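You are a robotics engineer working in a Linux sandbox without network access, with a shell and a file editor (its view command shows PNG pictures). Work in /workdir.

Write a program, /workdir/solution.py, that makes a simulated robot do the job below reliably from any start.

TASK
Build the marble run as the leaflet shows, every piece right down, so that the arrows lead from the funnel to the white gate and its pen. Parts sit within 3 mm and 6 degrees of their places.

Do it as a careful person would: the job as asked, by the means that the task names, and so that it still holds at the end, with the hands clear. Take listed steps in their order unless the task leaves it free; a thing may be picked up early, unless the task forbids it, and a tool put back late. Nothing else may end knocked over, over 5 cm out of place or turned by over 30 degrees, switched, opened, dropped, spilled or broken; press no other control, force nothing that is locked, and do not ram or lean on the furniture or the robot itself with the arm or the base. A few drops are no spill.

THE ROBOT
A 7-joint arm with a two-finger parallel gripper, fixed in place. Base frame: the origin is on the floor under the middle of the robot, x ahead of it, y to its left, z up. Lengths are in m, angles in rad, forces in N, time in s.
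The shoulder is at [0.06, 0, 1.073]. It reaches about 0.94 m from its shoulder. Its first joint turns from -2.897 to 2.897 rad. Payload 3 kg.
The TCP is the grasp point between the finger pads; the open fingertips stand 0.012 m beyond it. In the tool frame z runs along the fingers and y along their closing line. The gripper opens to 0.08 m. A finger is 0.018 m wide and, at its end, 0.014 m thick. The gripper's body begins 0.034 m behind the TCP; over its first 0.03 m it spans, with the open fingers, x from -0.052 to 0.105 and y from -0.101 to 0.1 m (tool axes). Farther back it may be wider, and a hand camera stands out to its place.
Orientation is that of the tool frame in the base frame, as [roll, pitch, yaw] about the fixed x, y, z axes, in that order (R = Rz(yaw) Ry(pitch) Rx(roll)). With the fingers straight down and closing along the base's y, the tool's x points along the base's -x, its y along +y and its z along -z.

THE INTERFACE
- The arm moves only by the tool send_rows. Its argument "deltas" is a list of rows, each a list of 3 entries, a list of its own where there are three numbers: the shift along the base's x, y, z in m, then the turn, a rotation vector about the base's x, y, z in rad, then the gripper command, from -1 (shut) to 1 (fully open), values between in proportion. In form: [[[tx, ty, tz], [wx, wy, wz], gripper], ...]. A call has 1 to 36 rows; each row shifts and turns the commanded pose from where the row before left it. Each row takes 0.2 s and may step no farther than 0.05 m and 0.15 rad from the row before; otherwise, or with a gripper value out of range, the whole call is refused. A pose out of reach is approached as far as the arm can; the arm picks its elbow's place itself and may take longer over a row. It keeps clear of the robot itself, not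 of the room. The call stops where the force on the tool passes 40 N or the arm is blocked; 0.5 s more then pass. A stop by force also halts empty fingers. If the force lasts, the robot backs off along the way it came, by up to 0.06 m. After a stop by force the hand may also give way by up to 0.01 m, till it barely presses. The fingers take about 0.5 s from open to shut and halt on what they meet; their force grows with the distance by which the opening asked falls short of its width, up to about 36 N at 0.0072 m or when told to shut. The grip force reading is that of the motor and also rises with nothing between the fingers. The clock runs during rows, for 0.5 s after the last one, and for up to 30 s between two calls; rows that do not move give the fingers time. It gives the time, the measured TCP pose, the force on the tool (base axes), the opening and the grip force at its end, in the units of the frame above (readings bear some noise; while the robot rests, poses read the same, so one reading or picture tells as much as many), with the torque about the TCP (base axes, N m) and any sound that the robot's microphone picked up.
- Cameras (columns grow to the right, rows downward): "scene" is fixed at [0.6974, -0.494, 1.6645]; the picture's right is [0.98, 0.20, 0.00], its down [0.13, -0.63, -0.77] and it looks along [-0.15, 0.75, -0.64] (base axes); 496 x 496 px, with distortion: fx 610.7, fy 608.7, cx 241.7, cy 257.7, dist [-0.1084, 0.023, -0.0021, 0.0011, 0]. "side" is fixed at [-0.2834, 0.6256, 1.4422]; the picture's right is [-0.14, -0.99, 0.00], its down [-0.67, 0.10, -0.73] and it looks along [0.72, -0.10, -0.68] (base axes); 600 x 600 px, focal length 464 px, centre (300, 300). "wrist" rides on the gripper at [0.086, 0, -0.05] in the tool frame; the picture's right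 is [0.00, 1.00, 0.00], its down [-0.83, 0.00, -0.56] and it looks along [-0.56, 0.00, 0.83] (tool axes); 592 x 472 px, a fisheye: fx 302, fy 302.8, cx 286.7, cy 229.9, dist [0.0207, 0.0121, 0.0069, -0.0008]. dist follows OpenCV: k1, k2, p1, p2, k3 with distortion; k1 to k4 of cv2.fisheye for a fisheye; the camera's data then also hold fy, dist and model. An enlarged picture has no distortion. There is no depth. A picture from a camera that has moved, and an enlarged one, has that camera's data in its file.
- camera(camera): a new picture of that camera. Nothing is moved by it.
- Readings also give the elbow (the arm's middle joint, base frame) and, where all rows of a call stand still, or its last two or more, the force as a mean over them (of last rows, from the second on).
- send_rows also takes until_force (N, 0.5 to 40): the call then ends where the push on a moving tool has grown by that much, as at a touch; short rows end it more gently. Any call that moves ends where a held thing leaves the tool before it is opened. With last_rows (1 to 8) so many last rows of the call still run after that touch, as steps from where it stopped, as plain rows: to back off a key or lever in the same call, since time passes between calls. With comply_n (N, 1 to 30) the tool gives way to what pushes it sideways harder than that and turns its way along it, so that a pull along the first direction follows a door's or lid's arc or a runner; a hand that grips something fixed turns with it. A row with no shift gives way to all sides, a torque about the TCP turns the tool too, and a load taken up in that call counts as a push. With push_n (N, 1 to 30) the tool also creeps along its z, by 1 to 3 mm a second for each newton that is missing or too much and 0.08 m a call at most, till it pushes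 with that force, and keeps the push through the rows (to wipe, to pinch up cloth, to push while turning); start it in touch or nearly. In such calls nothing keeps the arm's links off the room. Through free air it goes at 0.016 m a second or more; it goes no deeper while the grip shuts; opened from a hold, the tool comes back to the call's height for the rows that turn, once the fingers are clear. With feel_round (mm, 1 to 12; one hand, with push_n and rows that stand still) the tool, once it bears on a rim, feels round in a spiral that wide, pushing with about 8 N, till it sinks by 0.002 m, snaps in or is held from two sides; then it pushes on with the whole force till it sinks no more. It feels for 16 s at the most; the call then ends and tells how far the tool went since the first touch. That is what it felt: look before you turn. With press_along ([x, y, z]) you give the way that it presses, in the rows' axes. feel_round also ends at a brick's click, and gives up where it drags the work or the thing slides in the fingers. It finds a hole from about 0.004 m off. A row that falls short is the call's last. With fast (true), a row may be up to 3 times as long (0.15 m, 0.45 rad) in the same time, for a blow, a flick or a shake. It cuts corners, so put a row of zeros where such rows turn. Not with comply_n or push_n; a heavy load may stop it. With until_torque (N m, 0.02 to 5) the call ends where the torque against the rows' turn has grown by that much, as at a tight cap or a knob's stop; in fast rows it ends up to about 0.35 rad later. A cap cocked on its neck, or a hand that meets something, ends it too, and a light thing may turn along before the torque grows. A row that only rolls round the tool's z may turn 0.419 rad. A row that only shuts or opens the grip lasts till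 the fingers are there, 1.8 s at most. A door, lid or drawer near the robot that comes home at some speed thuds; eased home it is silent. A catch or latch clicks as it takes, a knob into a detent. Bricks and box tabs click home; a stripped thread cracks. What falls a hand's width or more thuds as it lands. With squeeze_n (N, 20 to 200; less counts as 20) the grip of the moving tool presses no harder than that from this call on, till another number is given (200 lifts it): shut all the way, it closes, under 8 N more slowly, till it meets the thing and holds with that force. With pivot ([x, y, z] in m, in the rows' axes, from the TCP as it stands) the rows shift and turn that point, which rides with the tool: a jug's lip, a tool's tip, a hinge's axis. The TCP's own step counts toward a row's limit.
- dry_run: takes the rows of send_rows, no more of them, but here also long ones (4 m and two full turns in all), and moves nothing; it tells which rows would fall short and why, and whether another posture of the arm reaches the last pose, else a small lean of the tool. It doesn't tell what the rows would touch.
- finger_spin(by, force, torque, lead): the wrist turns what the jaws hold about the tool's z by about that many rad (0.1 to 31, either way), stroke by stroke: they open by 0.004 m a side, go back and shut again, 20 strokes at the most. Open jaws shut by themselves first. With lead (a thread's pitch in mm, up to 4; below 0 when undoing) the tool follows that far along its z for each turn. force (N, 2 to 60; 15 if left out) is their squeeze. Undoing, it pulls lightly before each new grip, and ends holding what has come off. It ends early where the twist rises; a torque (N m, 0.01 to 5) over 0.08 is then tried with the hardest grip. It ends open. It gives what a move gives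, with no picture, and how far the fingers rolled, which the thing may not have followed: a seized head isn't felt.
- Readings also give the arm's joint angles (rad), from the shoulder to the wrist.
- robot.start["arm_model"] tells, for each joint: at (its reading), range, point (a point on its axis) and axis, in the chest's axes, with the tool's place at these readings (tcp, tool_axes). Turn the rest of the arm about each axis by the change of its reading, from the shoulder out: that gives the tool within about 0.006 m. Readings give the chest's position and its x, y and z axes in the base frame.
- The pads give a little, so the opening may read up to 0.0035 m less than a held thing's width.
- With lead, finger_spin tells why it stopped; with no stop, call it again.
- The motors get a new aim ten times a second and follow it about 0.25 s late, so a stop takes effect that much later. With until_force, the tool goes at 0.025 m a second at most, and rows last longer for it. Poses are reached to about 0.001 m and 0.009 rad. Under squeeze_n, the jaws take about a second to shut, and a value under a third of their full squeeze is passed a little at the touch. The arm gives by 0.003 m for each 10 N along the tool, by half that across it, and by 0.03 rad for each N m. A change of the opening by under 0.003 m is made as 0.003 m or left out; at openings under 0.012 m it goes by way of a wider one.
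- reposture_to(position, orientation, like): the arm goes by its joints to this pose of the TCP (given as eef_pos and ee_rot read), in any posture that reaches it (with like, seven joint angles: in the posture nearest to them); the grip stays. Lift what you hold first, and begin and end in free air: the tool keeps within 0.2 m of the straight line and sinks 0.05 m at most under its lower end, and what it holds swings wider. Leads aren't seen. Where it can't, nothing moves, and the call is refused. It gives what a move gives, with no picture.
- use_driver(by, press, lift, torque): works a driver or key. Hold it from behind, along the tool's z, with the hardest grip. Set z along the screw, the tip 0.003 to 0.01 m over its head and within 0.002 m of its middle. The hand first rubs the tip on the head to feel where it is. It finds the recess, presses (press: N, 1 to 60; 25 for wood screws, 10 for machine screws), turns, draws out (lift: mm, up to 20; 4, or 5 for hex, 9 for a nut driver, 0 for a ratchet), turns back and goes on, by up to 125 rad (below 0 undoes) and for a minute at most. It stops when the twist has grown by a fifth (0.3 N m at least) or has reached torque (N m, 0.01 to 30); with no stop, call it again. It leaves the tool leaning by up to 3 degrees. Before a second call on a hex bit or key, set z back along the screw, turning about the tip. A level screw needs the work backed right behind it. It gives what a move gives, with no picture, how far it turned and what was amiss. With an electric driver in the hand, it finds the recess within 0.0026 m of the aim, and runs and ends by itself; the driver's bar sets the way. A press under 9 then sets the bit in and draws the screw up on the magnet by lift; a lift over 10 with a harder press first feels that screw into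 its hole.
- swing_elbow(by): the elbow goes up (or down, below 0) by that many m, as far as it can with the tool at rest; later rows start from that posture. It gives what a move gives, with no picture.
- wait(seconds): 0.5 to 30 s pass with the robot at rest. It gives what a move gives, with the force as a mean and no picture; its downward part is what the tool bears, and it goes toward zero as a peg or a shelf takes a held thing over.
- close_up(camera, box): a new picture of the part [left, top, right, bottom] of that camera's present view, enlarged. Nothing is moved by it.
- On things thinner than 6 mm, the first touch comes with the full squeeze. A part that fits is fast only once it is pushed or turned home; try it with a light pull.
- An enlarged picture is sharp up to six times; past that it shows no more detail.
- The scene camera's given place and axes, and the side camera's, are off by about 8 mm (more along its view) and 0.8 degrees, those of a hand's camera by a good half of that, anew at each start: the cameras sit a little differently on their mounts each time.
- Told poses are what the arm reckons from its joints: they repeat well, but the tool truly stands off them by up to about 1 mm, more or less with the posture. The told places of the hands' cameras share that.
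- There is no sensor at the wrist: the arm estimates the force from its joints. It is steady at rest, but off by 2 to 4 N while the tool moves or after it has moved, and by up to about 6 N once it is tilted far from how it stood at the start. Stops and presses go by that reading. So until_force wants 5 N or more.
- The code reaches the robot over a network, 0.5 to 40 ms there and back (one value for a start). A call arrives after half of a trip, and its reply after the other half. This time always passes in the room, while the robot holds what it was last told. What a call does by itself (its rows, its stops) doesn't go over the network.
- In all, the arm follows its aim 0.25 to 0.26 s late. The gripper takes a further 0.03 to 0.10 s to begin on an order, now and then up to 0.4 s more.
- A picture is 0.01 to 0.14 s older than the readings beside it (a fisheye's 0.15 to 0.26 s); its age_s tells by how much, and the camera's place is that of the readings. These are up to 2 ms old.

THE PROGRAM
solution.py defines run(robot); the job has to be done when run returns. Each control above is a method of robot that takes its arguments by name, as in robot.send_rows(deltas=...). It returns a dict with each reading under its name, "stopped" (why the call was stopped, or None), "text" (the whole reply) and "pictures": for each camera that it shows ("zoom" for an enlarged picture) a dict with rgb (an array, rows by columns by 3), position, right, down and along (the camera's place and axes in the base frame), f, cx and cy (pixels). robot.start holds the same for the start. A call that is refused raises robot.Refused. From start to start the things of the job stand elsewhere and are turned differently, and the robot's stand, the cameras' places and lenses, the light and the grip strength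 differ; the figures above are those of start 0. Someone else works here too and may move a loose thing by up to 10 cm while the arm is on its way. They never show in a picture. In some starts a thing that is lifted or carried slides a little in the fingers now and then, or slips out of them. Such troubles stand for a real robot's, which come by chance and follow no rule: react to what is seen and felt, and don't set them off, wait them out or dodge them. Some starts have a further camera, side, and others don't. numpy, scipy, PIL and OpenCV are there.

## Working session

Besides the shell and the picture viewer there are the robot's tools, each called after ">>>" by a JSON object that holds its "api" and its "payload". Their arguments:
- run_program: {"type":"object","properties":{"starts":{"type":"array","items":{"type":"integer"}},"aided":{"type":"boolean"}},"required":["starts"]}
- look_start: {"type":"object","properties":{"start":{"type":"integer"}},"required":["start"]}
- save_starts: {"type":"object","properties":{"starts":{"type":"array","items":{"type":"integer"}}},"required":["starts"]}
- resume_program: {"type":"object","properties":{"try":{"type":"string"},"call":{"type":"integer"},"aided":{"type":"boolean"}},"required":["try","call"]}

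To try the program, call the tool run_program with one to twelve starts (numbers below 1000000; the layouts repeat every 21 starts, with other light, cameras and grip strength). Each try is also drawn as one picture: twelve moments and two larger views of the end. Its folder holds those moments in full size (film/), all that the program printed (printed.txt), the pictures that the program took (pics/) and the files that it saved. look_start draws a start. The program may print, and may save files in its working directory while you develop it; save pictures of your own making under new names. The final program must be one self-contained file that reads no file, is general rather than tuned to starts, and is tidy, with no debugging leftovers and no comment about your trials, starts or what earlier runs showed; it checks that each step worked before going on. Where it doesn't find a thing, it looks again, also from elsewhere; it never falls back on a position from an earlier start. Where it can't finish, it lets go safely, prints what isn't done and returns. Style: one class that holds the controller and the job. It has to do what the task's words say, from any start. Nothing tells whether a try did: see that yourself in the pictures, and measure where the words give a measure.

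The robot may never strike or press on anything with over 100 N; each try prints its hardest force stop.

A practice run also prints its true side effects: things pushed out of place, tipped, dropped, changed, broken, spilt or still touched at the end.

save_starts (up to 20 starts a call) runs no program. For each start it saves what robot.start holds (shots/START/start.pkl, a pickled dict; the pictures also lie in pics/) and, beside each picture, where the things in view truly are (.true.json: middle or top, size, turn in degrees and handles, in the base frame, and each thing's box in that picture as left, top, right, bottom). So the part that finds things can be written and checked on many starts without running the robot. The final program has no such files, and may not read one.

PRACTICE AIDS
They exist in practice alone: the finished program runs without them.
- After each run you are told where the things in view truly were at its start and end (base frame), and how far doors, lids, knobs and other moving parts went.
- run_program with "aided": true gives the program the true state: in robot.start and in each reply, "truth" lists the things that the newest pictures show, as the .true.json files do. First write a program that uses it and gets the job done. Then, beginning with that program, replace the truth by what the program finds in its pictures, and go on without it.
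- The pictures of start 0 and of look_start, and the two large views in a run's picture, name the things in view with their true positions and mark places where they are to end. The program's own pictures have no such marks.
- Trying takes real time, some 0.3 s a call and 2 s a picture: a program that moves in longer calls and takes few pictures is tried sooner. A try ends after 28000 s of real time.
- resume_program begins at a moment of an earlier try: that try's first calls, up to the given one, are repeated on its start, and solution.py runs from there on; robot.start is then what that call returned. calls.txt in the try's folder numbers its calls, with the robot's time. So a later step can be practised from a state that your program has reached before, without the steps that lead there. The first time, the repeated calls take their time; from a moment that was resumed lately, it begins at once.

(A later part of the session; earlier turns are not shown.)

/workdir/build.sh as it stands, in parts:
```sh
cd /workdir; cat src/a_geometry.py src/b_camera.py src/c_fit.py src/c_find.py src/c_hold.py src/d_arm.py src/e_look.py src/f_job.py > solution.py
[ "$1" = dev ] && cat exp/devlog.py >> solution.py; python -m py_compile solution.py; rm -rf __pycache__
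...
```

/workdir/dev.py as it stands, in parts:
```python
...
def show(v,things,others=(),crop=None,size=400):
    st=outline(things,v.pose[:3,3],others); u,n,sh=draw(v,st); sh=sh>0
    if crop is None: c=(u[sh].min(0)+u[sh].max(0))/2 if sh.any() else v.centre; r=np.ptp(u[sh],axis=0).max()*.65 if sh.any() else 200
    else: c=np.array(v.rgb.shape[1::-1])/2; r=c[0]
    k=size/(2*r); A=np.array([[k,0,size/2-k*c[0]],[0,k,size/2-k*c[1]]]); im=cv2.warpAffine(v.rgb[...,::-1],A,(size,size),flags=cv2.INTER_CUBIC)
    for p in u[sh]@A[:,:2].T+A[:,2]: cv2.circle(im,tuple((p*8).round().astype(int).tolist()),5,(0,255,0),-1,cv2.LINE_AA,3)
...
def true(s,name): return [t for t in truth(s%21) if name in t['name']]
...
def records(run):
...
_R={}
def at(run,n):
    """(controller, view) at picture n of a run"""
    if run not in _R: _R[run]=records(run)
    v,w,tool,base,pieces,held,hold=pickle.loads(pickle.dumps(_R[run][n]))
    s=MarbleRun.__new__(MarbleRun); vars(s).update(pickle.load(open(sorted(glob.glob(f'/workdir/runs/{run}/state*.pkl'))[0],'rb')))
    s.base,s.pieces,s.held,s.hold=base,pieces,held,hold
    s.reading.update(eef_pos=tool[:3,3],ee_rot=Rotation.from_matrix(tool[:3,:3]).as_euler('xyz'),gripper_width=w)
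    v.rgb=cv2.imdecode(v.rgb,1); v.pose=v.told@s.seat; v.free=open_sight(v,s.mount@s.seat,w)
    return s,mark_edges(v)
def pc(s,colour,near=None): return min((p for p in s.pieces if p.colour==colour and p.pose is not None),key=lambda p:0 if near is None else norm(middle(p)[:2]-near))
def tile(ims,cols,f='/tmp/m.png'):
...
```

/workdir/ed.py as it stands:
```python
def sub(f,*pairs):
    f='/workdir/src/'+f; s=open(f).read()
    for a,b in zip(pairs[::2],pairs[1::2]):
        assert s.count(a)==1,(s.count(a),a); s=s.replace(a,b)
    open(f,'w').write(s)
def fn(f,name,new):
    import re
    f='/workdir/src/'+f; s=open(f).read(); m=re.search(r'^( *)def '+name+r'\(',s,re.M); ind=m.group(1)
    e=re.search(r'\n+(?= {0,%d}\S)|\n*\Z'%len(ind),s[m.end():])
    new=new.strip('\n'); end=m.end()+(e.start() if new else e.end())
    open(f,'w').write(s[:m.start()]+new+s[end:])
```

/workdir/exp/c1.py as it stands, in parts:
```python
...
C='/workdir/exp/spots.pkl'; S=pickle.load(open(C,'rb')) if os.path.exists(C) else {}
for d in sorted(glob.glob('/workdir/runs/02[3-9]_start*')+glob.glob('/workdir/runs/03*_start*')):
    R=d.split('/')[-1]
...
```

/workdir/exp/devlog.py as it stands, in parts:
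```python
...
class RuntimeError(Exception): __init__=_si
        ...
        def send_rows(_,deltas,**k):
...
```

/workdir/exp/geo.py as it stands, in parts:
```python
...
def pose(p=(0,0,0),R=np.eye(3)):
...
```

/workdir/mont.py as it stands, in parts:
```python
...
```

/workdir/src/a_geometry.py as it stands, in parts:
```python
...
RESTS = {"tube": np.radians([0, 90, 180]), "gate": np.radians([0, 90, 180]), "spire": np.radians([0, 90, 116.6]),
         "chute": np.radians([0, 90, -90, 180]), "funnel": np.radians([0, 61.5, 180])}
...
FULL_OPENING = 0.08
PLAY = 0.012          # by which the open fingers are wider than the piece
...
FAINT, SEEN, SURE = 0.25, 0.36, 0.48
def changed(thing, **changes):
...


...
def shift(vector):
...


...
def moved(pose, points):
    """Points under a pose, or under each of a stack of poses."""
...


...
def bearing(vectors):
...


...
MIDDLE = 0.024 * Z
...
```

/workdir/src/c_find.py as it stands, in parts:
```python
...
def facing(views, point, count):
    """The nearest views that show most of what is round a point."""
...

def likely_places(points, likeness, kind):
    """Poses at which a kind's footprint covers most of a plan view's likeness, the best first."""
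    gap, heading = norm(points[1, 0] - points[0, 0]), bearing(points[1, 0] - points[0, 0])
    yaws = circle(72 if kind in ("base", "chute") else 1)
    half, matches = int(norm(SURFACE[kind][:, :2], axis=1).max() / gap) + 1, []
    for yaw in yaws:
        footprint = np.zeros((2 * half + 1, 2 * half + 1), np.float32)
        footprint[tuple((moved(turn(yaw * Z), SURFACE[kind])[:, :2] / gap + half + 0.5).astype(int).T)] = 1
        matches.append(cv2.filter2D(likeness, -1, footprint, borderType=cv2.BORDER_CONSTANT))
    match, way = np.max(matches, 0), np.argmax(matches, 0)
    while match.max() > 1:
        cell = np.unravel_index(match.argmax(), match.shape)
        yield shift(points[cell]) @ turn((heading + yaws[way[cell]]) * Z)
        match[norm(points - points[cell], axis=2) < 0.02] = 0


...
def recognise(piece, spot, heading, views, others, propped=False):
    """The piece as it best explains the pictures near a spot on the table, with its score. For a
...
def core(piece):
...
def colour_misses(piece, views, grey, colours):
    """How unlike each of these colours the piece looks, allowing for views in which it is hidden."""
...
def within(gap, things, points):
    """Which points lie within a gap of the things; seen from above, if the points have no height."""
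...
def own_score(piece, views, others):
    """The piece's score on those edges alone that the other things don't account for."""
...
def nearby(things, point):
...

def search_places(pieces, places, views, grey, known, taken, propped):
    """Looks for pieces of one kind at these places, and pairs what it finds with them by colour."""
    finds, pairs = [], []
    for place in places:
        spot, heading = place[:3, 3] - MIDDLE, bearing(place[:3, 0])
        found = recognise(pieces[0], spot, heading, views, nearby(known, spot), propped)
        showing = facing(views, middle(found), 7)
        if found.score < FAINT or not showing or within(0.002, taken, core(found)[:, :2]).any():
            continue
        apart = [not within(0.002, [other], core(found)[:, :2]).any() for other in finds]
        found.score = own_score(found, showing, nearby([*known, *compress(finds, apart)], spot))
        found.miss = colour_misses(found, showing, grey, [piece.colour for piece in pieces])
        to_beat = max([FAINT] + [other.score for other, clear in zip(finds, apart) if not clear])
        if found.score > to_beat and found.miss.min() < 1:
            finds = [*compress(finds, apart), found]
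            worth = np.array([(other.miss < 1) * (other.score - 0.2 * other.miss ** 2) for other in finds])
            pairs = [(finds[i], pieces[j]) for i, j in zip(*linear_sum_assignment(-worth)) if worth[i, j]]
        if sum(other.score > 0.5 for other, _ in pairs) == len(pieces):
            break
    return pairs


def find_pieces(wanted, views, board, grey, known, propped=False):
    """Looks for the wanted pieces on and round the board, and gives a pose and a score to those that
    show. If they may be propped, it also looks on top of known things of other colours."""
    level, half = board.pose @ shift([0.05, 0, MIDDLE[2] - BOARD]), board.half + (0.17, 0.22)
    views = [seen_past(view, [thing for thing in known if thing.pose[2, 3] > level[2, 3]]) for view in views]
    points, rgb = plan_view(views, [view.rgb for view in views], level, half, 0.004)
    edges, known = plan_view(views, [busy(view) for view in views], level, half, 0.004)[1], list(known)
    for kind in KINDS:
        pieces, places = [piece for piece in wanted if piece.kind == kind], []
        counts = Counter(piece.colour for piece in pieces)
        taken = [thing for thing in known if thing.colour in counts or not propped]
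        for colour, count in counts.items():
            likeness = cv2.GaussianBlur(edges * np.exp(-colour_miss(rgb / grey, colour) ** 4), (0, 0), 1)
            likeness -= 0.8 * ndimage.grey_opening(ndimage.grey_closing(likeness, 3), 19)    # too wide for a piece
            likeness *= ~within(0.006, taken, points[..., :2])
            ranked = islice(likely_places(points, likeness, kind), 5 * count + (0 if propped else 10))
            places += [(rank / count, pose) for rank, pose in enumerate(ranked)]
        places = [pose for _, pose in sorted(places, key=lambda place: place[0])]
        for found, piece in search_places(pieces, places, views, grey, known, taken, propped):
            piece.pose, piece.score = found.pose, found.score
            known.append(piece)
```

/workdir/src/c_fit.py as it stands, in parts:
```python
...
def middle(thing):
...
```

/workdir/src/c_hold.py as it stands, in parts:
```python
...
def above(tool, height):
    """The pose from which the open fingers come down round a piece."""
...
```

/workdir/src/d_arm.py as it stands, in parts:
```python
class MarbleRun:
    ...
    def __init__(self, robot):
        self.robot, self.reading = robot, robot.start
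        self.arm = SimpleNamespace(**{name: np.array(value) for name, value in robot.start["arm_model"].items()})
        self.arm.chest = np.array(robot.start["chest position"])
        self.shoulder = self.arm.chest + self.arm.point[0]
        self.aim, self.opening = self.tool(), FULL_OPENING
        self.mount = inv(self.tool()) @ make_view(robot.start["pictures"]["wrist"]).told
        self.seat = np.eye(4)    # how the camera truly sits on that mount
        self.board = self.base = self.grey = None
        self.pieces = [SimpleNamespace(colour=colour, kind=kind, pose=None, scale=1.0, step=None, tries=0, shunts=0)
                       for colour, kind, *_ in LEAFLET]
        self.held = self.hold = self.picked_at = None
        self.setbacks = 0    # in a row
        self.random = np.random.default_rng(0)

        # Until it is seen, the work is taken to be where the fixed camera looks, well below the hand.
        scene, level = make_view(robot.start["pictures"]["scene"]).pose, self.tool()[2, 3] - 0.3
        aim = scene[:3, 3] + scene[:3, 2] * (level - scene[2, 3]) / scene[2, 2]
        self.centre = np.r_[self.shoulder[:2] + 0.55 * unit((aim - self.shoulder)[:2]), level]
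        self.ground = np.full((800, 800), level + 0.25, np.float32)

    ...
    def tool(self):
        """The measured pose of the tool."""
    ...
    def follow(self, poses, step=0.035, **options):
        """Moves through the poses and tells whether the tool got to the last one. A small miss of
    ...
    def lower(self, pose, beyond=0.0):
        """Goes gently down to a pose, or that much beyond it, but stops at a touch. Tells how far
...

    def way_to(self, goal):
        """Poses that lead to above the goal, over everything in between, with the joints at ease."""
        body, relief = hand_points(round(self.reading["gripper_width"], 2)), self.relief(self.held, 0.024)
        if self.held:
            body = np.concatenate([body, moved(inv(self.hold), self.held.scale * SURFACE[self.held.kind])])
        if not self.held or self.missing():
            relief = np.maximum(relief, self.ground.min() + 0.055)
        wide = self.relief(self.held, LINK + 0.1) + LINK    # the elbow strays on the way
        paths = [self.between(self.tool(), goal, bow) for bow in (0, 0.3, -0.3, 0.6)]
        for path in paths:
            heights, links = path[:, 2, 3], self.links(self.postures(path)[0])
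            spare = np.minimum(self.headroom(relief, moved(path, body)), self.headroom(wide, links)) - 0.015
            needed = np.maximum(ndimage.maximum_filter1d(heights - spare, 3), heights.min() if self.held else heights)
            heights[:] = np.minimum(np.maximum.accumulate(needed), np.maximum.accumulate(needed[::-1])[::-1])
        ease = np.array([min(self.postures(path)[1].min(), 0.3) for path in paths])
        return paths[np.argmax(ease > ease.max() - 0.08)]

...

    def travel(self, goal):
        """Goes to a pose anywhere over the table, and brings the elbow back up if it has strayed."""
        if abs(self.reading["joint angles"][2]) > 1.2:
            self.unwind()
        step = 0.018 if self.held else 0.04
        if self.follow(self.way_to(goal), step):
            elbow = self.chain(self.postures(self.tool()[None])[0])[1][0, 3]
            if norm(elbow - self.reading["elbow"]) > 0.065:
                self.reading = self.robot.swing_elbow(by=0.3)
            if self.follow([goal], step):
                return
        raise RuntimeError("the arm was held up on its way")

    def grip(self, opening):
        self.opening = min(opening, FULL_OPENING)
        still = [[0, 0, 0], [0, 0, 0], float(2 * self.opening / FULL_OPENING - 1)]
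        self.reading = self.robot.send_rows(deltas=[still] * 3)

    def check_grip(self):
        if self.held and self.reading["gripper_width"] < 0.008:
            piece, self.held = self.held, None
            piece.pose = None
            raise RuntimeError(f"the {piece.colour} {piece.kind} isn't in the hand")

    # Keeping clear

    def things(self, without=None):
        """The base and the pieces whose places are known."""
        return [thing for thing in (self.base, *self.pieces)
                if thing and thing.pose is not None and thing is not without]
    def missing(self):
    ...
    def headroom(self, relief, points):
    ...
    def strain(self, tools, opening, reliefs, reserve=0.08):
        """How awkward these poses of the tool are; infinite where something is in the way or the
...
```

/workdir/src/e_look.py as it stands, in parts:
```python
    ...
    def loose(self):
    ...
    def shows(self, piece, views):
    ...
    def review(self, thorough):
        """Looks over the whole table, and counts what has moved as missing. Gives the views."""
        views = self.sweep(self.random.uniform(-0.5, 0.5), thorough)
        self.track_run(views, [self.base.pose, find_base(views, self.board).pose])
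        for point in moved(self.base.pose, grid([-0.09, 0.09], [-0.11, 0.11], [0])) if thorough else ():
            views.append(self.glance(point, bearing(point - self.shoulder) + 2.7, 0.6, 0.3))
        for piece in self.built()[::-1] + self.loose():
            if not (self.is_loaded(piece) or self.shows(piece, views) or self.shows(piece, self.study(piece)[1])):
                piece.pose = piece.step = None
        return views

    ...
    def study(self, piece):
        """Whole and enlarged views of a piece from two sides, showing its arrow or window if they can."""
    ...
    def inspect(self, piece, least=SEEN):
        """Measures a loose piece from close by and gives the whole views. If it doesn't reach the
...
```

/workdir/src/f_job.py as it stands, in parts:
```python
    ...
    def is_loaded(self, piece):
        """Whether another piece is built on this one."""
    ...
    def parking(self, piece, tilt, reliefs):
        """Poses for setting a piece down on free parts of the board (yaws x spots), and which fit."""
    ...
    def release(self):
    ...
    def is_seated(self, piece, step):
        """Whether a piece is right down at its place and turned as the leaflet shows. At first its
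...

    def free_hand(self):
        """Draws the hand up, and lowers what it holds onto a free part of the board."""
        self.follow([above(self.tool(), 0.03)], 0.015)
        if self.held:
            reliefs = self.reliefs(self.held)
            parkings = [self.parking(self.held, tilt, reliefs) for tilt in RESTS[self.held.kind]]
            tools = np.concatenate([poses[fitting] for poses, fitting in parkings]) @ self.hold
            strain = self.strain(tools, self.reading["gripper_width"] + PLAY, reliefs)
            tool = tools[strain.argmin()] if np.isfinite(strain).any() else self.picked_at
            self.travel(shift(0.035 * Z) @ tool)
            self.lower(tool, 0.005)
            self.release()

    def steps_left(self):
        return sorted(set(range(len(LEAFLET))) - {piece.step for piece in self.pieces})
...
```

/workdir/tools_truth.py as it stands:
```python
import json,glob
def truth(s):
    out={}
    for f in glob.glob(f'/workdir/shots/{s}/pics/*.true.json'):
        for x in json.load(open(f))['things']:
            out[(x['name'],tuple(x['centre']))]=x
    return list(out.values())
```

View /tmp/m.png

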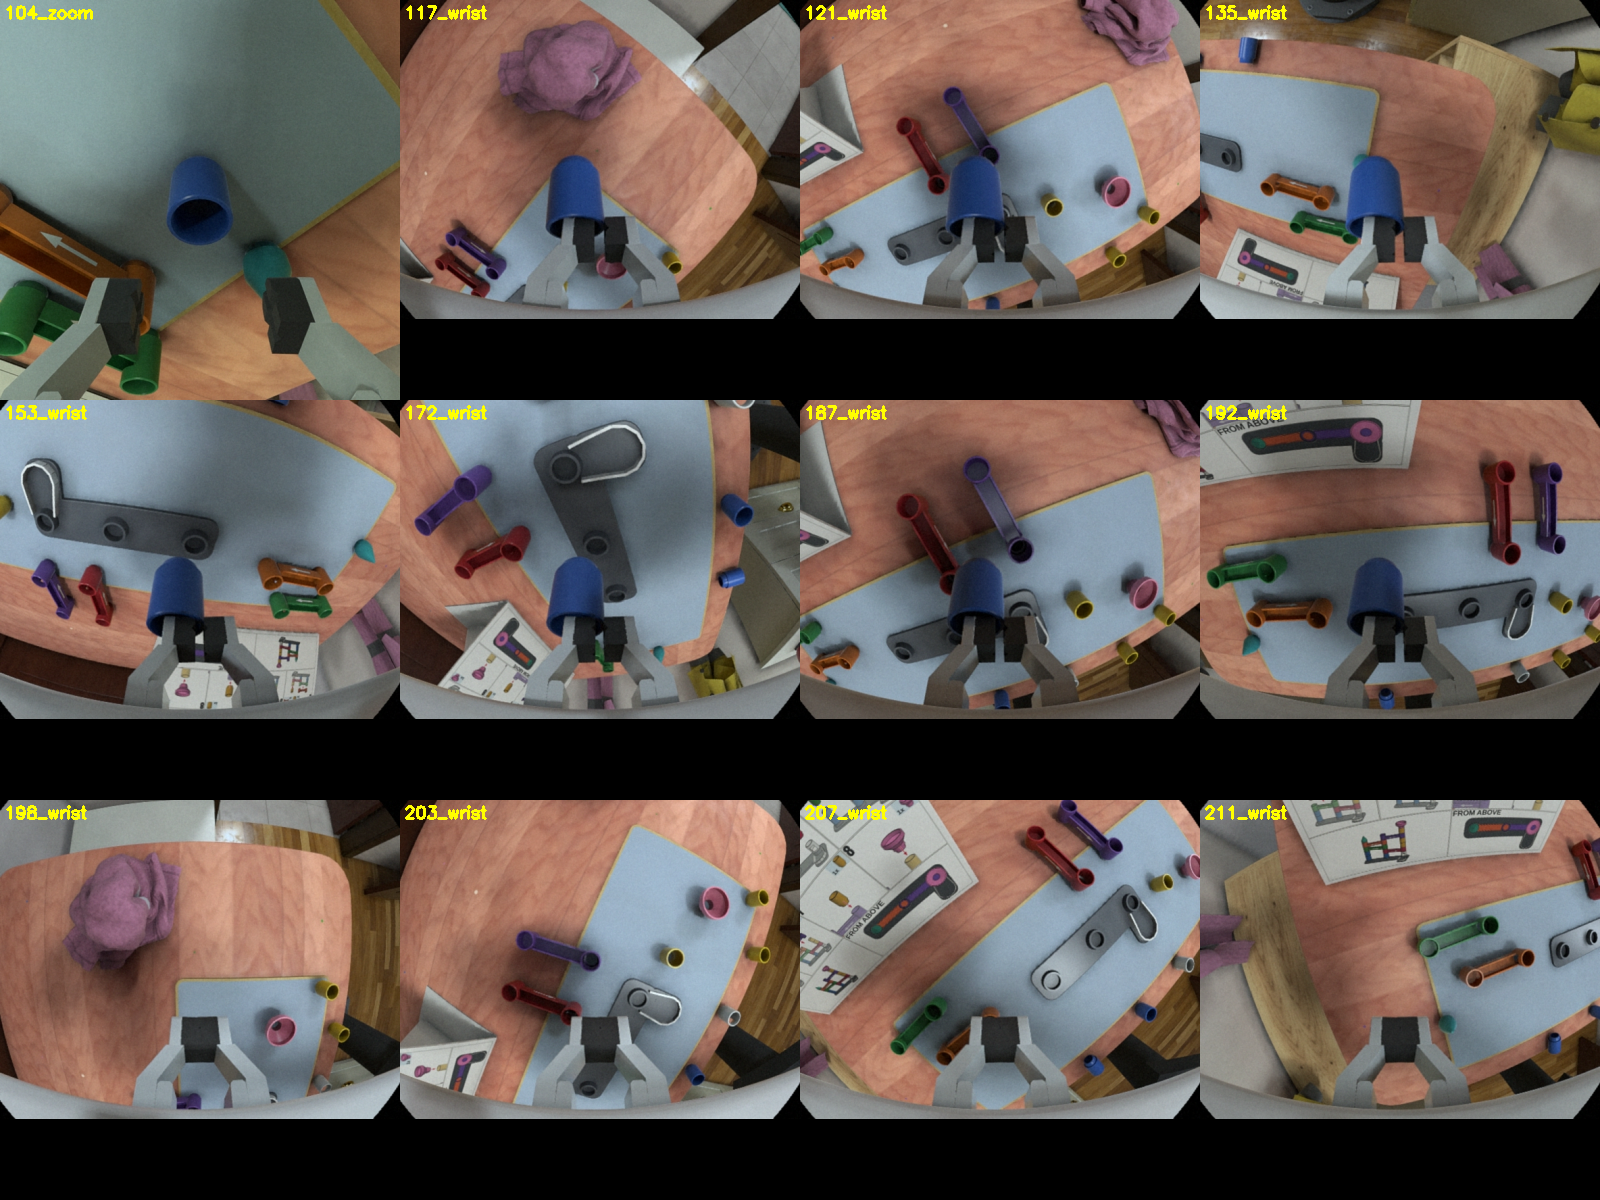

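```bash
cd /workdir && cat > /tmp/a.py <<'E'
from dev import *
import itertools
for d in sorted(glob.glob('/workdir/runs/02[34569]_start*')):
    R=d.split('/')[-1]; L=[l.strip() for l in open(d+'/log.txt') if "in the hand" in l or 'left the tool' in l or 'slipped' in l]
    if not L: continue
    W=[(n,round(r[1]*1e3,1)) for n,r in records(R).items() if r[1]<.02]
    print(R,[(k,[x[0] for x in g][0]) for k,g in itertools.groupby(W,key=lambda x:round(x[1]))][:6],sorted({w for n,w in W})[:6])
    for l in L:
        if 'SETBACK' in l: print('    ',l[:120])
E
./py /tmp/a.py; R=runs/029_start211;  grep -v " app \|refit shows" $R/log.txt | grep -A32 "PLAN 8" | head -44 | cut -c1-170
```

```text
024_start11 [(0, 45)] [0.0]
     [276] SETBACK the white gate isn't in the hand pic 44 travel>follow>check_grip
     [1220] SETBACK the pink funnel isn't in the hand pic 185 travel>follow>check_grip
024_start13 [(0, 23)] [0.0]
     [176] SETBACK the blue tube isn't in the hand pic 22 travel>follow>check_grip
     [287] SETBACK the blue tube isn't in the hand pic 46 travel>follow>check_grip
     [561] SETBACK the blue tube has slid too far in the hand pic 94 advance>insert>tool_for
     [651] SETBACK the blue tube has slid too far in the hand pic 108 advance>insert>tool_for
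     [757] SETBACK the blue tube has slid too far in the hand pic 126 advance>insert>tool_for
     [845] SETBACK the blue tube has slid too far in the hand pic 140 advance>insert>tool_for
     [942] SETBACK the blue tube has slid too far in the hand pic 158 advance>insert>tool_for
     [1048] SETBACK the blue tube has slid too far in the hand pic 172 advance>insert>tool_for
     [1733] SETBACK the yellow tube isn't in the hand pic 285 travel>follow>check_grip
024_start9 [(0, 84)] [0.0]
     [486] SETBACK the green chute isn't in the hand pic 83 travel>follow>check_grip
     [606] SETBACK the yellow tube isn't in the hand pic 107 travel>follow>check_grip
     [685] SETBACK the yellow tube isn't in the hand pic 120 travel>follow>check_grip
     [1492] SETBACK the pink funnel isn't in the hand pic 233 travel>follow>check_grip
025_start12 [(0, 24)] [0.0]
     [164] SETBACK the blue tube isn't in the hand pic 23 insert>follow>check_grip
     [269] SETBACK the blue tube isn't in the hand pic 38 free_hand>follow>check_grip
     [416] SETBACK the blue tube isn't in the hand pic 61 travel>follow>check_grip
     [736] SETBACK the white gate isn't in the hand pic 125 travel>follow>check_grip
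025_start16 [(0, 74)] [0.0]
     [386] SETBACK the blue tube isn't in the hand pic 73 insert>follow>check_grip
     [672] SETBACK the red chute isn't in the hand pic 125 travel>follow>check_grip
     [929] SETBACK the orange chute isn't in the hand pic 171 travel>follow>check_grip
     [1077] SETBACK the orange chute isn't in the hand pic 191 approach>follow>check_grip
     [1169] SETBACK the orange chute isn't in the hand pic 205 approach>follow>check_grip
     [1261] SETBACK the orange chute isn't in the hand pic 223 insert>follow>check_grip
025_start18 [(0, 23)] [0.0]
     [173] SETBACK the blue tube isn't in the hand pic 22 travel>follow>check_grip
     [456] SETBACK the blue tube isn't in the hand pic 72 travel>follow>check_grip
     [720] SETBACK the yellow tube isn't in the hand pic 118 travel>follow>check_grip
     [794] SETBACK the yellow tube isn't in the hand pic 131 travel>follow>check_grip
     [1316] SETBACK the purple chute isn't in the hand pic 198 travel>follow>check_grip
025_start6 [(0, 119)] [0.0]
     [696] SETBACK the yellow tube isn't in the hand pic 118 insert>follow>check_grip
     [768] SETBACK the yellow tube isn't in the hand pic 131 travel>follow>check_grip
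     [1159] SETBACK the blue tube isn't in the hand pic 206 travel>follow>check_grip
     [1401] SETBACK the white gate isn't in the hand pic 248 travel>follow>check_grip
     [2204] SETBACK the purple chute isn't in the hand pic 385 travel>follow>check_grip
     [2671] SETBACK the purple chute isn't in the hand pic 473 approach>follow>check_grip
025_start7 [(0, 49)] [0.0]
     [294] SETBACK the white gate isn't in the hand pic 48 travel>follow>check_grip
     [591] SETBACK the purple chute isn't in the hand pic 109 travel>follow>check_grip
     [827] SETBACK the white gate isn't in the hand pic 148 travel>follow>check_grip
     [1181] SETBACK the red chute isn't in the hand pic 213 insert>follow>check_grip
     [1567] SETBACK the red chute isn't in the hand pic 238 travel>follow>check_grip
     [1840] SETBACK the red chute isn't in the hand pic 255 travel>follow>check_grip
     [2054] SETBACK the yellow tube isn't in the hand pic 286 travel>follow>check_grip
     [2480] SETBACK the purple chute sits oddly in the hand pic 364 advance>set_down>measure_hold
     [2481] SETBACK the purple chute isn't in the hand pic 364 free_hand>follow>check_grip
     [2687] SETBACK the purple chute isn't in the hand pic 405 pick>follow>check_grip
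     [3196] SETBACK the purple chute isn't in the hand pic 503 approach>follow>check_grip
     [3743] SETBACK the purple chute isn't in the hand pic 611 approach>follow>check_grip
     [4124] SETBACK the purple chute isn't in the hand pic 688 travel>follow>check_grip
025_start8 [(0, 114)] [0.0]
     [663] SETBACK the yellow tube isn't in the hand pic 113 approach>follow>check_grip
     [1290] SETBACK the blue tube isn't in the hand pic 222 travel>follow>check_grip
     [1564] SETBACK the blue tube isn't in the hand pic 268 travel>follow>check_grip
     [1731] SETBACK the blue tube isn't in the hand pic 293 travel>follow>check_grip
026_start117 [(0, 175)] [0.0]
     [1014] SETBACK the yellow tube isn't in the hand pic 174 travel>follow>check_grip
     [1187] SETBACK the pink funnel isn't in the hand pic 206 travel>follow>check_grip
026_start121 [(0, 117)] [0.0]
     [642] SETBACK the yellow tube isn't in the hand pic 116 travel>follow>check_grip
     [706] SETBACK the yellow tube isn't in the hand pic 129 travel>follow>check_grip
029_start211 [(0, 147)] [0.0]
     [1261] SETBACK the yellow tube isn't in the hand pic 146 travel>follow>check_grip
029_start222 [(5, 23), (4, 26), (0, 43)] [0.0, 4.2, 4.5, 5.1]
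     [191] SETBACK the blue tube isn't in the hand pic 22 pick>follow>check_grip
029_start223 [] []
     [1119] SETBACK the teal spire sits oddly in the hand pic 149 advance>insert>measure_hold
029_start226 [(0, 102)] [0.0]
     [185] SETBACK the blue tube sits oddly in the hand pic 23 advance>insert>measure_hold
     [629] SETBACK the red chute isn't in the hand pic 101 travel>follow>check_grip
[1245] PLAN 8 yellow tube (427.7 263.7 780.3) tilt 0 final hold (0.2 0.5 37.7) leans (9.9 10.0) clock 873.6
[1250]    refit pick yellow 0.83 (0.1 0.3 0.1)(-0.1 0.1 -1.8) [146]
[1253]   lower (-0.6) xy (0.3 -0.3)
[1258]   grip 0.0335 32.1
[1261] SETBACK the yellow tube isn't in the hand pic 146 travel>follow>check_grip
[1293]     swing [0.675, -0.803] [0.562, -0.433] (-0.3 87.8 -21.3) (-2.4 44.8 -4.4) (0.0 1.0 0.6)
[1302]   track True (0.5 -0.1 -0.2)(-0.0 -0.1 0.1) 0.64
[1302]   review 8 ['yellow'] pic 154
[1319]    refit find_askew yellow 0.13 (0.2 2.9 -2.9)(0.6 -0.4 -3.1) [156, 158]
[1319]    refit find_askew yellow -0.05 (-0.7 2.4 -2.4)(2.5 2.5 5.0) [156, 158]
[1320]   inspect yellow (0.48,) False pic 158
[1332]    refit find_askew yellow 0.22 (0.9 0.5 2.3)(3.3 2.8 -5.6) [160, 162]
[1332]    refit find_askew yellow 0.16 (-0.3 0.3 3.5)(8.8 -0.5 0.9) [160, 162]
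[1333]   inspect yellow (0.48,) False pic 162
[1372]     swing [0.483, -0.668] [0.443, -0.527] (-15.8 72.3 -10.3) (-11.8 54.4 -5.3) (0.0 -0.4 0.0)
[1384]   track True (-0.1 -0.1 -0.2)(-0.1 0.1 0.0) 0.63
[1404]   review 16 ['yellow'] pic 178
[1405] SURVEY seat (-3.5 2.1 8.5) (6.1 -4.9 4.0) scale 1.0516 base (448.7 391.2 765.4) (-44.2) missing []
[1419]    refit find_askew yellow 0.90 (-0.1 0.4 0.3)(0.3 0.3 -3.7) [180, 182]
[1419]    refit find_askew yellow 0.90 (-0.1 0.4 0.3)(0.3 0.3 -3.7) [180, 182]
[1420]    refit refine yellow 0.90 (-0.0 -0.1 0.0)(-0.0 0.0 3.6) [180, 182]
[1421] PLAN 8 yellow tube (530.9 149.0 780.1) tilt 0 final hold (0.2 0.1 37.7) leans (4.9 5.0) clock 1085.4
[1425]     swing [0.354, -0.679] [0.309, -0.492] (-23.6 67.5 -8.1) (-15.7 44.6 -3.1) (-0.5 -0.4 0.5)
[1427]    refit pick yellow 0.83 (0.1 0.2 0.1)(0.0 0.1 -3.7) [183]
[1430]   lower (-0.2) xy (-0.1 -0.5)
[1439]   grip 0.033 32.1
[1452]    refit polish yellow 0.87 (-0.0 -0.0 0.0)(0.1 -0.0 -0.7) [184]
[1452]    refit socket_pose yellow 0.86 (-0.1 0.0 -0.1)(0.3 -0.2 1.7) [184]
[1458]    refit polish yellow 0.85 (0.0 -0.0 -0.0)(-0.1 0.0 -4.1) [185]
[1470]   lower (-0.1) xy (0.4 0.6)
[1486]   track True (-0.2 0.1 -0.1)(0.1 -0.0 -0.0) 0.66
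[1486]    refit find_askew yellow 0.78 (0.3 -0.4 0.3)(-2.3 0.1 -1.1) [187, 189]
[1486]    refit find_askew yellow 0.78 (0.3 -0.4 0.3)(-2.3 0.1 -1.1) [187, 189]
[1486]    refit refine yellow 0.84 (-0.0 0.4 -0.1)(2.1 -0.3 -6.1) [187, 189]
[1486]   seated 8 yellow True (0.6 0.4 0.6)(-0.2 -0.1 -7.2)
[1499]    refit find_askew teal 0.77 (-0.0 0.3 2.0)(-0.0 -0.3 -2.3) [191, 193]
[1499]    refit find_askew teal 0.77 (0.0 0.3 0.1)(0.1 -0.3 -8.4) [191, 193]
[1500]    refit refine teal 0.77 (-0.0 -0.0 0.1)(0.0 0.1 -2.0) [191, 193]
[1500] PLAN 9 teal spire (359.4 328.3 779.9) tilt 0 final hold (0.4 0.3 26.6) leans (10.0 10.0) clock 1147.8
[1506]    refit pick teal 0.79 (0.1 -0.1 0.3)(0.1 -0.1 -0.1) [194]
[1509]   lower (-0.5) xy (-0.2 -0.6)
[1516]   grip 0.0325 31.7
[1527]    refit polish teal 0.92 (-0.1 -0.0 0.2)(-0.0 -0.5 -0.0) [195]
[1527]    refit socket_pose orange 0.82 (-0.3 0.1 0.5)(0.1 0.1 0.1) [195]
```

```bash
cd /workdir && cat > /tmp/a.py <<'E'
from dev import *
ims=[]
s,v=at('029_start226',23); p=s.held; p.pose=s.tool()@inv(s.hold); print(s.hold[:3,3]); ims+=[show(v,[p],crop=1),cv2.resize(cv2.imread('/workdir/runs/029_start226/v023.jpg'),(400,400))]
R='029_start211'
s,v=at(R,213); p=[q for q in s.loose() if q.colour=='yellow'][0]; print(middle(p),p.score,moved(inv(s.board.pose),middle(p)),s.board.half)
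for n in (213,215): ims.append(show(at(R,n)[1],[p],crop=1))
V=facing([at(R,n)[1] for n in range(163,179)],middle(p),4); ims+=[show(v,[p]) for v in V]
s,v=at(R,19); p=pc(s,'red'); print(middle(p),p.score,[(t['centre'],t['yaw'],t['tilt']) for t in true(211,'red')]); ims+=[show(at(R,n)[1],[p],crop=1) for n in (19,21)]
s,v=at(R,99); p=pc(s,'red'); V=facing([at(R,n)[1] for n in range(1,18)],middle(p),2); ims+=[show(v,[p],crop=1) for v in V]
tile(ims,4)
E
./py /tmp/a.py
```

```text
[0.    0.    0.038]
[0.242 1.039 0.765] 0.555343892351697 [0.308 0.624 0.01 ] [0.144 0.403]
[0.598 0.458 0.778] 0.37709132268173284 [([0.676, 0.402, 0.776], 111.0, 3)]
```

View /tmp/m.png

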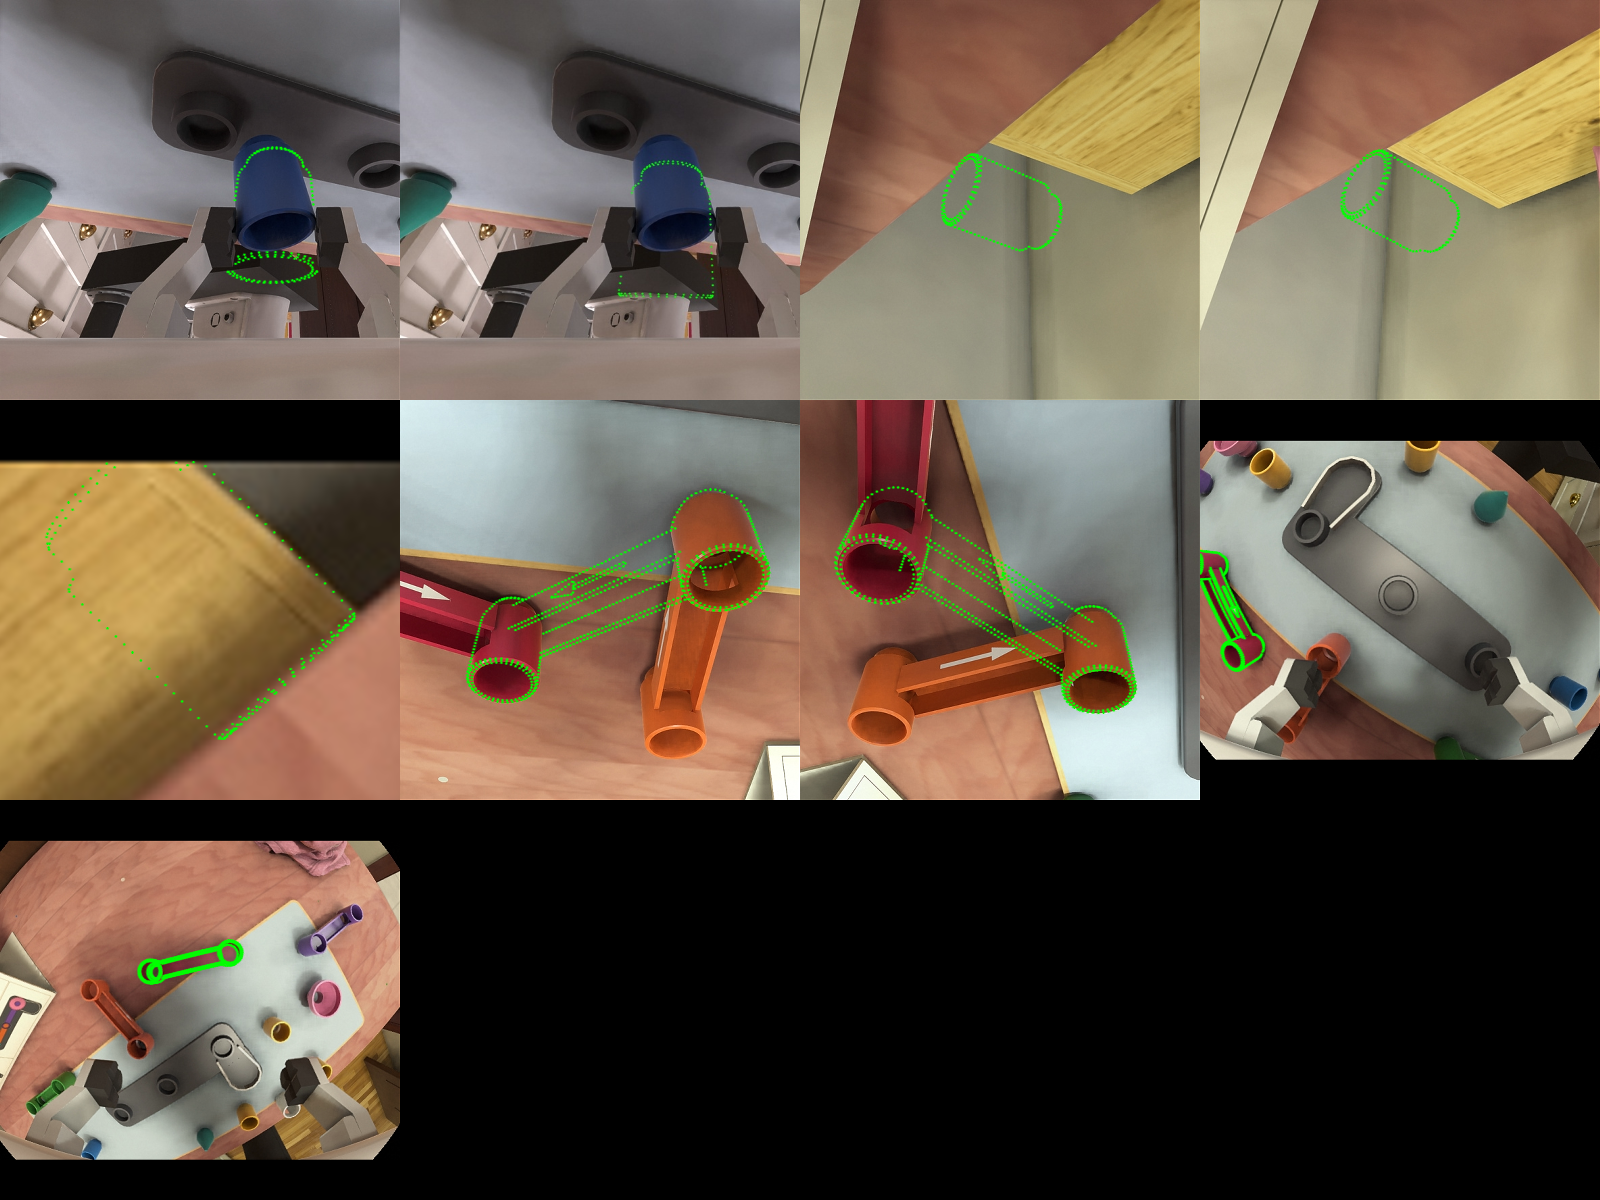

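```bash
cd /workdir && cat exp/t5.py | head -30; cat > /tmp/a.py <<'E'
from dev import *
import dev
R='029_start211'
s,_=at(R,19); V=[at(R,n)[1] for n in range(1,18)]
for p in s.pieces: p.pose=None
T=np.array([.676,.402]); lp=dev.likely_places; ims=[]
def lp2(points,likeness,kind):
    ims.append(np.uint8(np.clip(likeness*600,0,255))[...,None].repeat(3,2))
    L=list(islice(lp(points,likeness,kind),30)); print([(i,round(norm(p[:2,3]-T),3),round(np.degrees(bearing(p[:3,0]))%180)) for i,p in enumerate(L) if norm(p[:2,3]-T)<.06],len(L)); return iter(L)
dev.likely_places=lp2; rc=dev.recognise
def rc2(*a):
    f=rc(*a); print('  rec',a[1][:2],middle(f)[:2],round(f.score,2)); return f
dev.recognise=rc2; cm=dev.colour_misses
def cm2(p,*a): r=cm(p,*a); print('     own',round(p.score,2),r,a[-1]); return r
dev.colour_misses=cm2
find_pieces([p for p in s.pieces if p.kind=='chute'],V,s.board,s.grey,[s.base]); print(s.grey)
E
./py /tmp/a.py | head -40
```

```text
exec(open('/workdir/dev.py').read())
R=pickle.load(open('/tmp/base.pkl','rb'))
def one(s):
    V=load(s); M,P,b,base=R[s]; base.colour="grey"; t=time.time()
    for v in V: v.pose=v.told@M; v.free=open_sight(v,MOUNT@M,.08); mark_edges(v)
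    W=[SimpleNamespace(colour=c,kind=k,pose=None,scale=base.scale) for c,k,*_ in LEAFLET]
    W.sort(key=lambda p:(-len(SURFACE[p.kind]),p.colour))
    find_pieces(W,V,b,tone(surface(base),V),[base])
    print(s,f'{time.time()-t:.0f}s',' '.join(p.colour[0]+(':'+err(s,p) if p.pose is not None else ':NONE')+f'({getattr(p,"score",0)*100:.0f})' for p in W),flush=True)
    return W
from multiprocessing import Pool
S=[int(a) for a in sys.argv[1:]] or sorted(RUNS)
pickle.dump(dict(zip(S,Pool(2).map(one,S,1))),open('/tmp/pieces.pkl','wb'))
[(19, np.float64(0.007), 115)] 30
[] 30
[] 30
[] 30
  rec [0.602 0.465] [0.598 0.46 ] 0.34
     own 0.34 [0.424 4.31  0.47  3.837] ['red', 'green', 'orange', 'purple']
  rec [0.384 0.653] [0.387 0.652] 0.65
     own 0.65 [4.427 0.349 3.457 6.089] ['red', 'green', 'orange', 'purple']
  rec [0.954 0.342] [0.961 0.335] 0.1
  rec [0.779 0.172] [0.778 0.17 ] 0.65
     own 0.65 [3.619 5.484 4.589 0.206] ['red', 'green', 'orange', 'purple']
  rec [0.977 0.292] [0.994 0.284] 0.09
  rec [0.372 0.67 ] [0.387 0.652] 0.65
     own 0.65 [4.427 0.349 3.457 6.089] ['red', 'green', 'orange', 'purple']
  rec [0.58 0.51] [0.577 0.505] 0.68
     own 0.5 [0.499 4.252 0.412 3.912] ['red', 'green', 'orange', 'purple']
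  rec [0.793 0.158] [0.778 0.17 ] 0.63
     own 0.65 [3.619 5.484 4.589 0.206] ['red', 'green', 'orange', 'purple']
  rec [0.954 0.314] [0.941 0.299] 0.13
  rec [0.398 0.639] [0.387 0.652] 0.65
     own 0.64 [4.416 0.349 3.446 6.089] ['red', 'green', 'orange', 'purple']
  rec [0.482 0.156] [0.48  0.174] 0.27
     own 0.27 [0.696 3.375 0.292 4.103] ['red', 'green', 'orange', 'purple']
  rec [0.768 0.189] [0.778 0.17 ] 0.65
     own 0.64 [3.616 5.484 4.585 0.203] ['red', 'green', 'orange', 'purple']
  rec [0.951 0.294] [0.951 0.277] 0.09
  rec [0.355 0.682] [0.373 0.666] 0.22
  rec [0.976 0.343] [0.961 0.335] 0.1
  rec [0.751 0.2  ] [0.768 0.182] 0.28
     own 0.19 [3.643 5.471 4.613 0.23 ] ['red', 'green', 'orange', 'purple']
  rec [0.937 0.263] [0.922 0.256] 0.23
  rec [0.344 0.698] [0.361 0.706] 0.22
  rec [0.594 0.524] [0.577 0.505] 0.69
     own 0.5 [0.499 4.252 0.412 3.912] ['red', 'green', 'orange', 'purple']
  rec [0.805 0.141] [0.79  0.156] 0.28
     own 0.15 [3.44  5.487 4.409 0.219] ['red', 'green', 'orange', 'purple']
  rec [0.934 0.306] [0.934 0.288] 0.16
  rec [0.335 0.718] [0.318 0.736] 0.18
  rec [0.934 0.334] [0.934 0.329] 0.09
  rec [0.737 0.214] [0.754 0.196] 0.21
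```

```bash
cd /workdir && cat > /tmp/e.py <<'E'
from ed import *
sub('c_find.py','''        match[norm(points - points[cell], axis=2) < 0.02] = 0
''','''        match *= np.interp(norm(points - points[cell], axis=2), (0.019, 0.02, 0.1), (0, 0.75, 1))
''')
fn('c_find.py','search_places','''
def search_places(pieces, places, views, grey, known, taken, propped):
    """Looks for pieces of one kind at these places, each likely for a colour, and pairs what it
    finds with them."""
    finds, pairs, counts = [], [], Counter(piece.colour for piece in pieces)
    for colour, place in places:
        if sum(other.score > SURE and piece.colour == colour for other, piece in pairs) == counts[colour]:
            continue
        spot, heading = place[:3, 3] - MIDDLE, bearing(place[:3, 0])
        found = recognise(pieces[0], spot, heading, views, nearby(known, spot), propped)
        showing = facing(views, middle(found), 7)
        if found.score < FAINT or not showing or within(0.002, taken, core(found)[:, :2]).any():
            continue
        apart = [not within(0.002, [other], core(found)[:, :2]).any() for other in finds]
        better = [other for other in compress(finds, apart) if other.score > min(found.score, SURE)]
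        found.score = min(own_score(found, showing, nearby(known + better, spot)), 0.4 * len(showing))
        found.miss = colour_misses(found, showing, grey, [piece.colour for piece in pieces])
        to_beat = max([FAINT] + [other.score for other, clear in zip(finds, apart) if not clear])
        if found.score > to_beat and found.miss.min() < 1:
            finds = [*compress(finds, apart), found]
            worth = np.array([(other.miss < 1) * (other.score - 0.2 * other.miss ** 2) for other in finds])
            pairs = [(finds[i], pieces[j]) for i, j in zip(*linear_sum_assignment(-worth)) if worth[i, j]]
    return pairs
''')
sub('c_find.py','''5 * count + (0 if propped else 10))
            places += [(rank / count, pose) for rank, pose in enumerate(ranked)]
        places = [pose for _, pose in sorted(places, key=lambda place: place[0])]
''','''5 * count + (0 if propped else 18))
            places += [(rank / count, colour, pose) for rank, pose in enumerate(ranked)]
        places = [place[1:] for place in sorted(places, key=lambda place: place[0])]
''')
E
./py /tmp/e.py; ./py /tmp/a.py | head -40
```

```text
[(2, np.float64(0.007), 115), (14, np.float64(0.016), 105), (29, np.float64(0.056), 0)] 30
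[] 30
[] 30
[] 30
  rec [0.602 0.465] [0.598 0.46 ] 0.34
     own 0.34 [0.424 4.31  0.47  3.837] ['red', 'green', 'orange', 'purple']
  rec [0.384 0.653] [0.387 0.652] 0.65
     own 0.65 [4.427 0.349 3.457 6.089] ['red', 'green', 'orange', 'purple']
  rec [0.954 0.342] [0.961 0.335] 0.1
  rec [0.779 0.172] [0.778 0.17 ] 0.65
     own 0.65 [3.619 5.484 4.589 0.206] ['red', 'green', 'orange', 'purple']
  rec [0.977 0.292] [0.994 0.284] 0.09
  rec [0.58 0.51] [0.577 0.505] 0.68
     own 0.68 [0.499 4.252 0.412 3.912] ['red', 'green', 'orange', 'purple']
  rec [0.682 0.398] [0.677 0.402] 0.66
     own 0.66 [0.523 5.332 1.493 2.881] ['red', 'green', 'orange', 'purple']
[101.  98.  91.]
```

```bash
cd /workdir && cat > /tmp/e.py <<'E'
from ed import *
sub('c_find.py','''    """Looks for pieces of one kind at these places, each likely for a colour, and pairs what it
    finds with them."""
    finds, pairs, counts = [], [], Counter(piece.colour for piece in pieces)
    for colour, place in places:
        if sum(other.score > SURE and piece.colour == colour for other, piece in pairs) == counts[colour]:
            continue
''','''    """Looks for pieces of one kind at these places, and pairs what it finds with them by colour.
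    What shows in one view alone is never sure."""
    finds, pairs = [], []
    for place in places:
''','''if worth[i, j]]
''','''if worth[i, j]]
        if sum(other.score > SURE for other, _ in pairs) == len(pieces):
            break
''','0.4 * len(showing))','SEEN * len(showing))','(rank / count, colour, pose)','(rank / count, pose)','[place[1:] for place in sorted(','[pose for _, pose in sorted(','else 18))','else 12))')
sub('e_look.py','''            if not (self.is_loaded(piece) or self.shows(piece, views) or self.shows(piece, self.study(piece)[1])):
                piece.pose = piece.step = None
''','''            if not (self.is_loaded(piece) or self.shows(piece, views)):
                if not (self.inspect(piece) and piece.step is not None and self.is_seated(piece, piece.step)):
                    piece.step = None
''','''"""Looks over the whole table, and counts what has moved as missing. Gives the views."""''',
'''"""Looks over the whole table, and from close by at what doesn't show at its place. Gives the views."""''')
fn('d_arm.py','check_grip','''
    def check_grip(self):
        """Notices a held piece that has slid out of the fingers, or hangs in them by a mere edge."""
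        piece, width, before = self.held, self.reading["gripper_width"], self.width
        self.width = width
        if piece and width < 0.001:
            self.held = piece.pose = None
            raise RuntimeError(f"the {piece.colour} {piece.kind} isn't in the hand")
        if piece and width < before - 0.006:
            raise RuntimeError(f"the {piece.colour} {piece.kind} has nearly slid out of the hand")
''')
sub('d_arm.py','''        self.aim, self.opening = self.tool(), FULL_OPENING
''','''        self.aim, self.opening, self.width = self.tool(), FULL_OPENING, FULL_OPENING
''','''        self.reading = self.robot.send_rows(deltas=[still] * 3)
''','''        self.reading = self.robot.send_rows(deltas=[still] * 3)
        self.width = self.reading["gripper_width"]
''','def way_to(self, goal):','def way_to(self, goal, gap=0.015):','''"""Poses that lead to above the goal, over everything in between, with the joints at ease."""''','''"""Poses that lead to above the goal, a gap over everything in between, with the joints at ease."""''',
'self.headroom(wide, links)) - 0.015','self.headroom(wide, links)) - gap','def travel(self, goal):','def travel(self, goal, gap=0.015):','self.follow(self.way_to(goal), step)','self.follow(self.way_to(goal, gap), step)')
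fn('f_job.py','free_hand','''
    def free_hand(self):
        """Draws the hand up, and lowers what it holds, which may hang low, onto the board nearby."""
        self.follow([above(self.tool(), 0.03)], 0.015)
        if self.held:
            reliefs = self.reliefs(self.held)
            parkings = [self.parking(self.held, tilt, reliefs) for tilt in RESTS[self.held.kind]]
            tools = np.concatenate([poses[fitting] for poses, fitting in parkings]) @ self.hold
            costs = self.strain(tools, self.width + PLAY, reliefs) + 3 * norm((tools - self.tool())[:, :3, 3], axis=1)
            tool = tools[costs.argmin()] if np.isfinite(costs).any() else self.picked_at
            self.travel(shift(0.035 * Z) @ tool, 0.035)
            self.lower(tool, 0.005)
            self.release()
''')
E
./py /tmp/e.py; grep -n 'gripper_width' src/*.py | cut -c1-160
```

```text
src/d_arm.py:114:        body, relief = hand_points(round(self.reading["gripper_width"], 2)), self.relief(self.held, 0.024)
src/d_arm.py:157:        self.width = self.reading["gripper_width"]
src/d_arm.py:161:        piece, width, before = self.held, self.reading["gripper_width"], self.width
src/e_look.py:17:        view.free = open_sight(view, self.mount @ self.seat, self.reading["gripper_width"])
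src/f_job.py:131:        if move.target is not None and abs(self.reading["gripper_width"] + 0.001 - move.width) > 0.004:
src/f_job.py:138:        self.grip(self.reading["gripper_width"] + PLAY)
src/f_job.py:145:        if np.isinf(self.strain(shift(0.003 * Z) @ tool[None], self.reading["gripper_width"], reliefs, 0)[0]):
src/f_job.py:179:        strain = self.strain(stations, self.reading["gripper_width"], self.reliefs(piece))
```

```bash
cd /workdir && sed -i 's/self.reading\["gripper_width"\]/self.width/' src/e_look.py src/f_job.py && sed -i 's/hand_points(round(self.reading\["gripper_width"\], 2))/hand_points(round(self.width, 2))/' src/d_arm.py && cat > exp/i0.py <<'E'
# collects inspect cases
from dev import *
import dev,re
cases=[]; rng=np.random.default_rng(0)
for d in sorted(glob.glob('/workdir/runs/02[3-9]_start*')):
    R=d.split('/')[-1]; last=None
    if not glob.glob(d+'/state*.pkl'): continue
    for l in open(d+'/log.txt'):
        m=re.search(r'refit refine (\w+) .*\[(\d+), (\d+)\]$',l)
        if m: last=int(m[2]),int(m[3])
        m=re.search(r'PLAN \d+ (\w+) (\w+) \((\S+) (\S+) (\S+)\) tilt (\d+)',l)
        if m and last and (int(m[6])>10 or rng.random()<(.35 if m[2] in('spire','funnel') else .05)):
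            try: s,_=at(R,last[1]+1)
            except KeyError: continue
            p=pc(s,m[1],np.array([float(m[3]),float(m[4])])/1e3); V=[at(R,n)[1] for n in last]
            cases.append((R,last,p,s.things(p),s.board,[changed(v,tones=0,angles=0,strength=0) for v in V])); last=None
    dev._R.clear()
pickle.dump(cases,open('/tmp/inspect.pkl','wb')); print(len(cases),Counter((c[2].kind,round(np.degrees(np.arccos(c[2].pose[2,2].clip(-1,1)))/15)*15) for c in cases))
E
./py exp/i0.py
```

```text
200 Counter({('tube', 90): 87, ('gate', 90): 21, ('spire', 120): 18, ('chute', 90): 17, ('tube', 0): 11, ('funnel', 0): 9, ('chute', 0): 8, ('spire', 0): 8, ('spire', 90): 6, ('tube', 180): 5, ('gate', 0): 2, ('gate', 75): 2, ('funnel', 60): 2, ('chute', 75): 1, ('chute', 180): 1, ('tube', 15): 1, ('spire', 30): 1})
```

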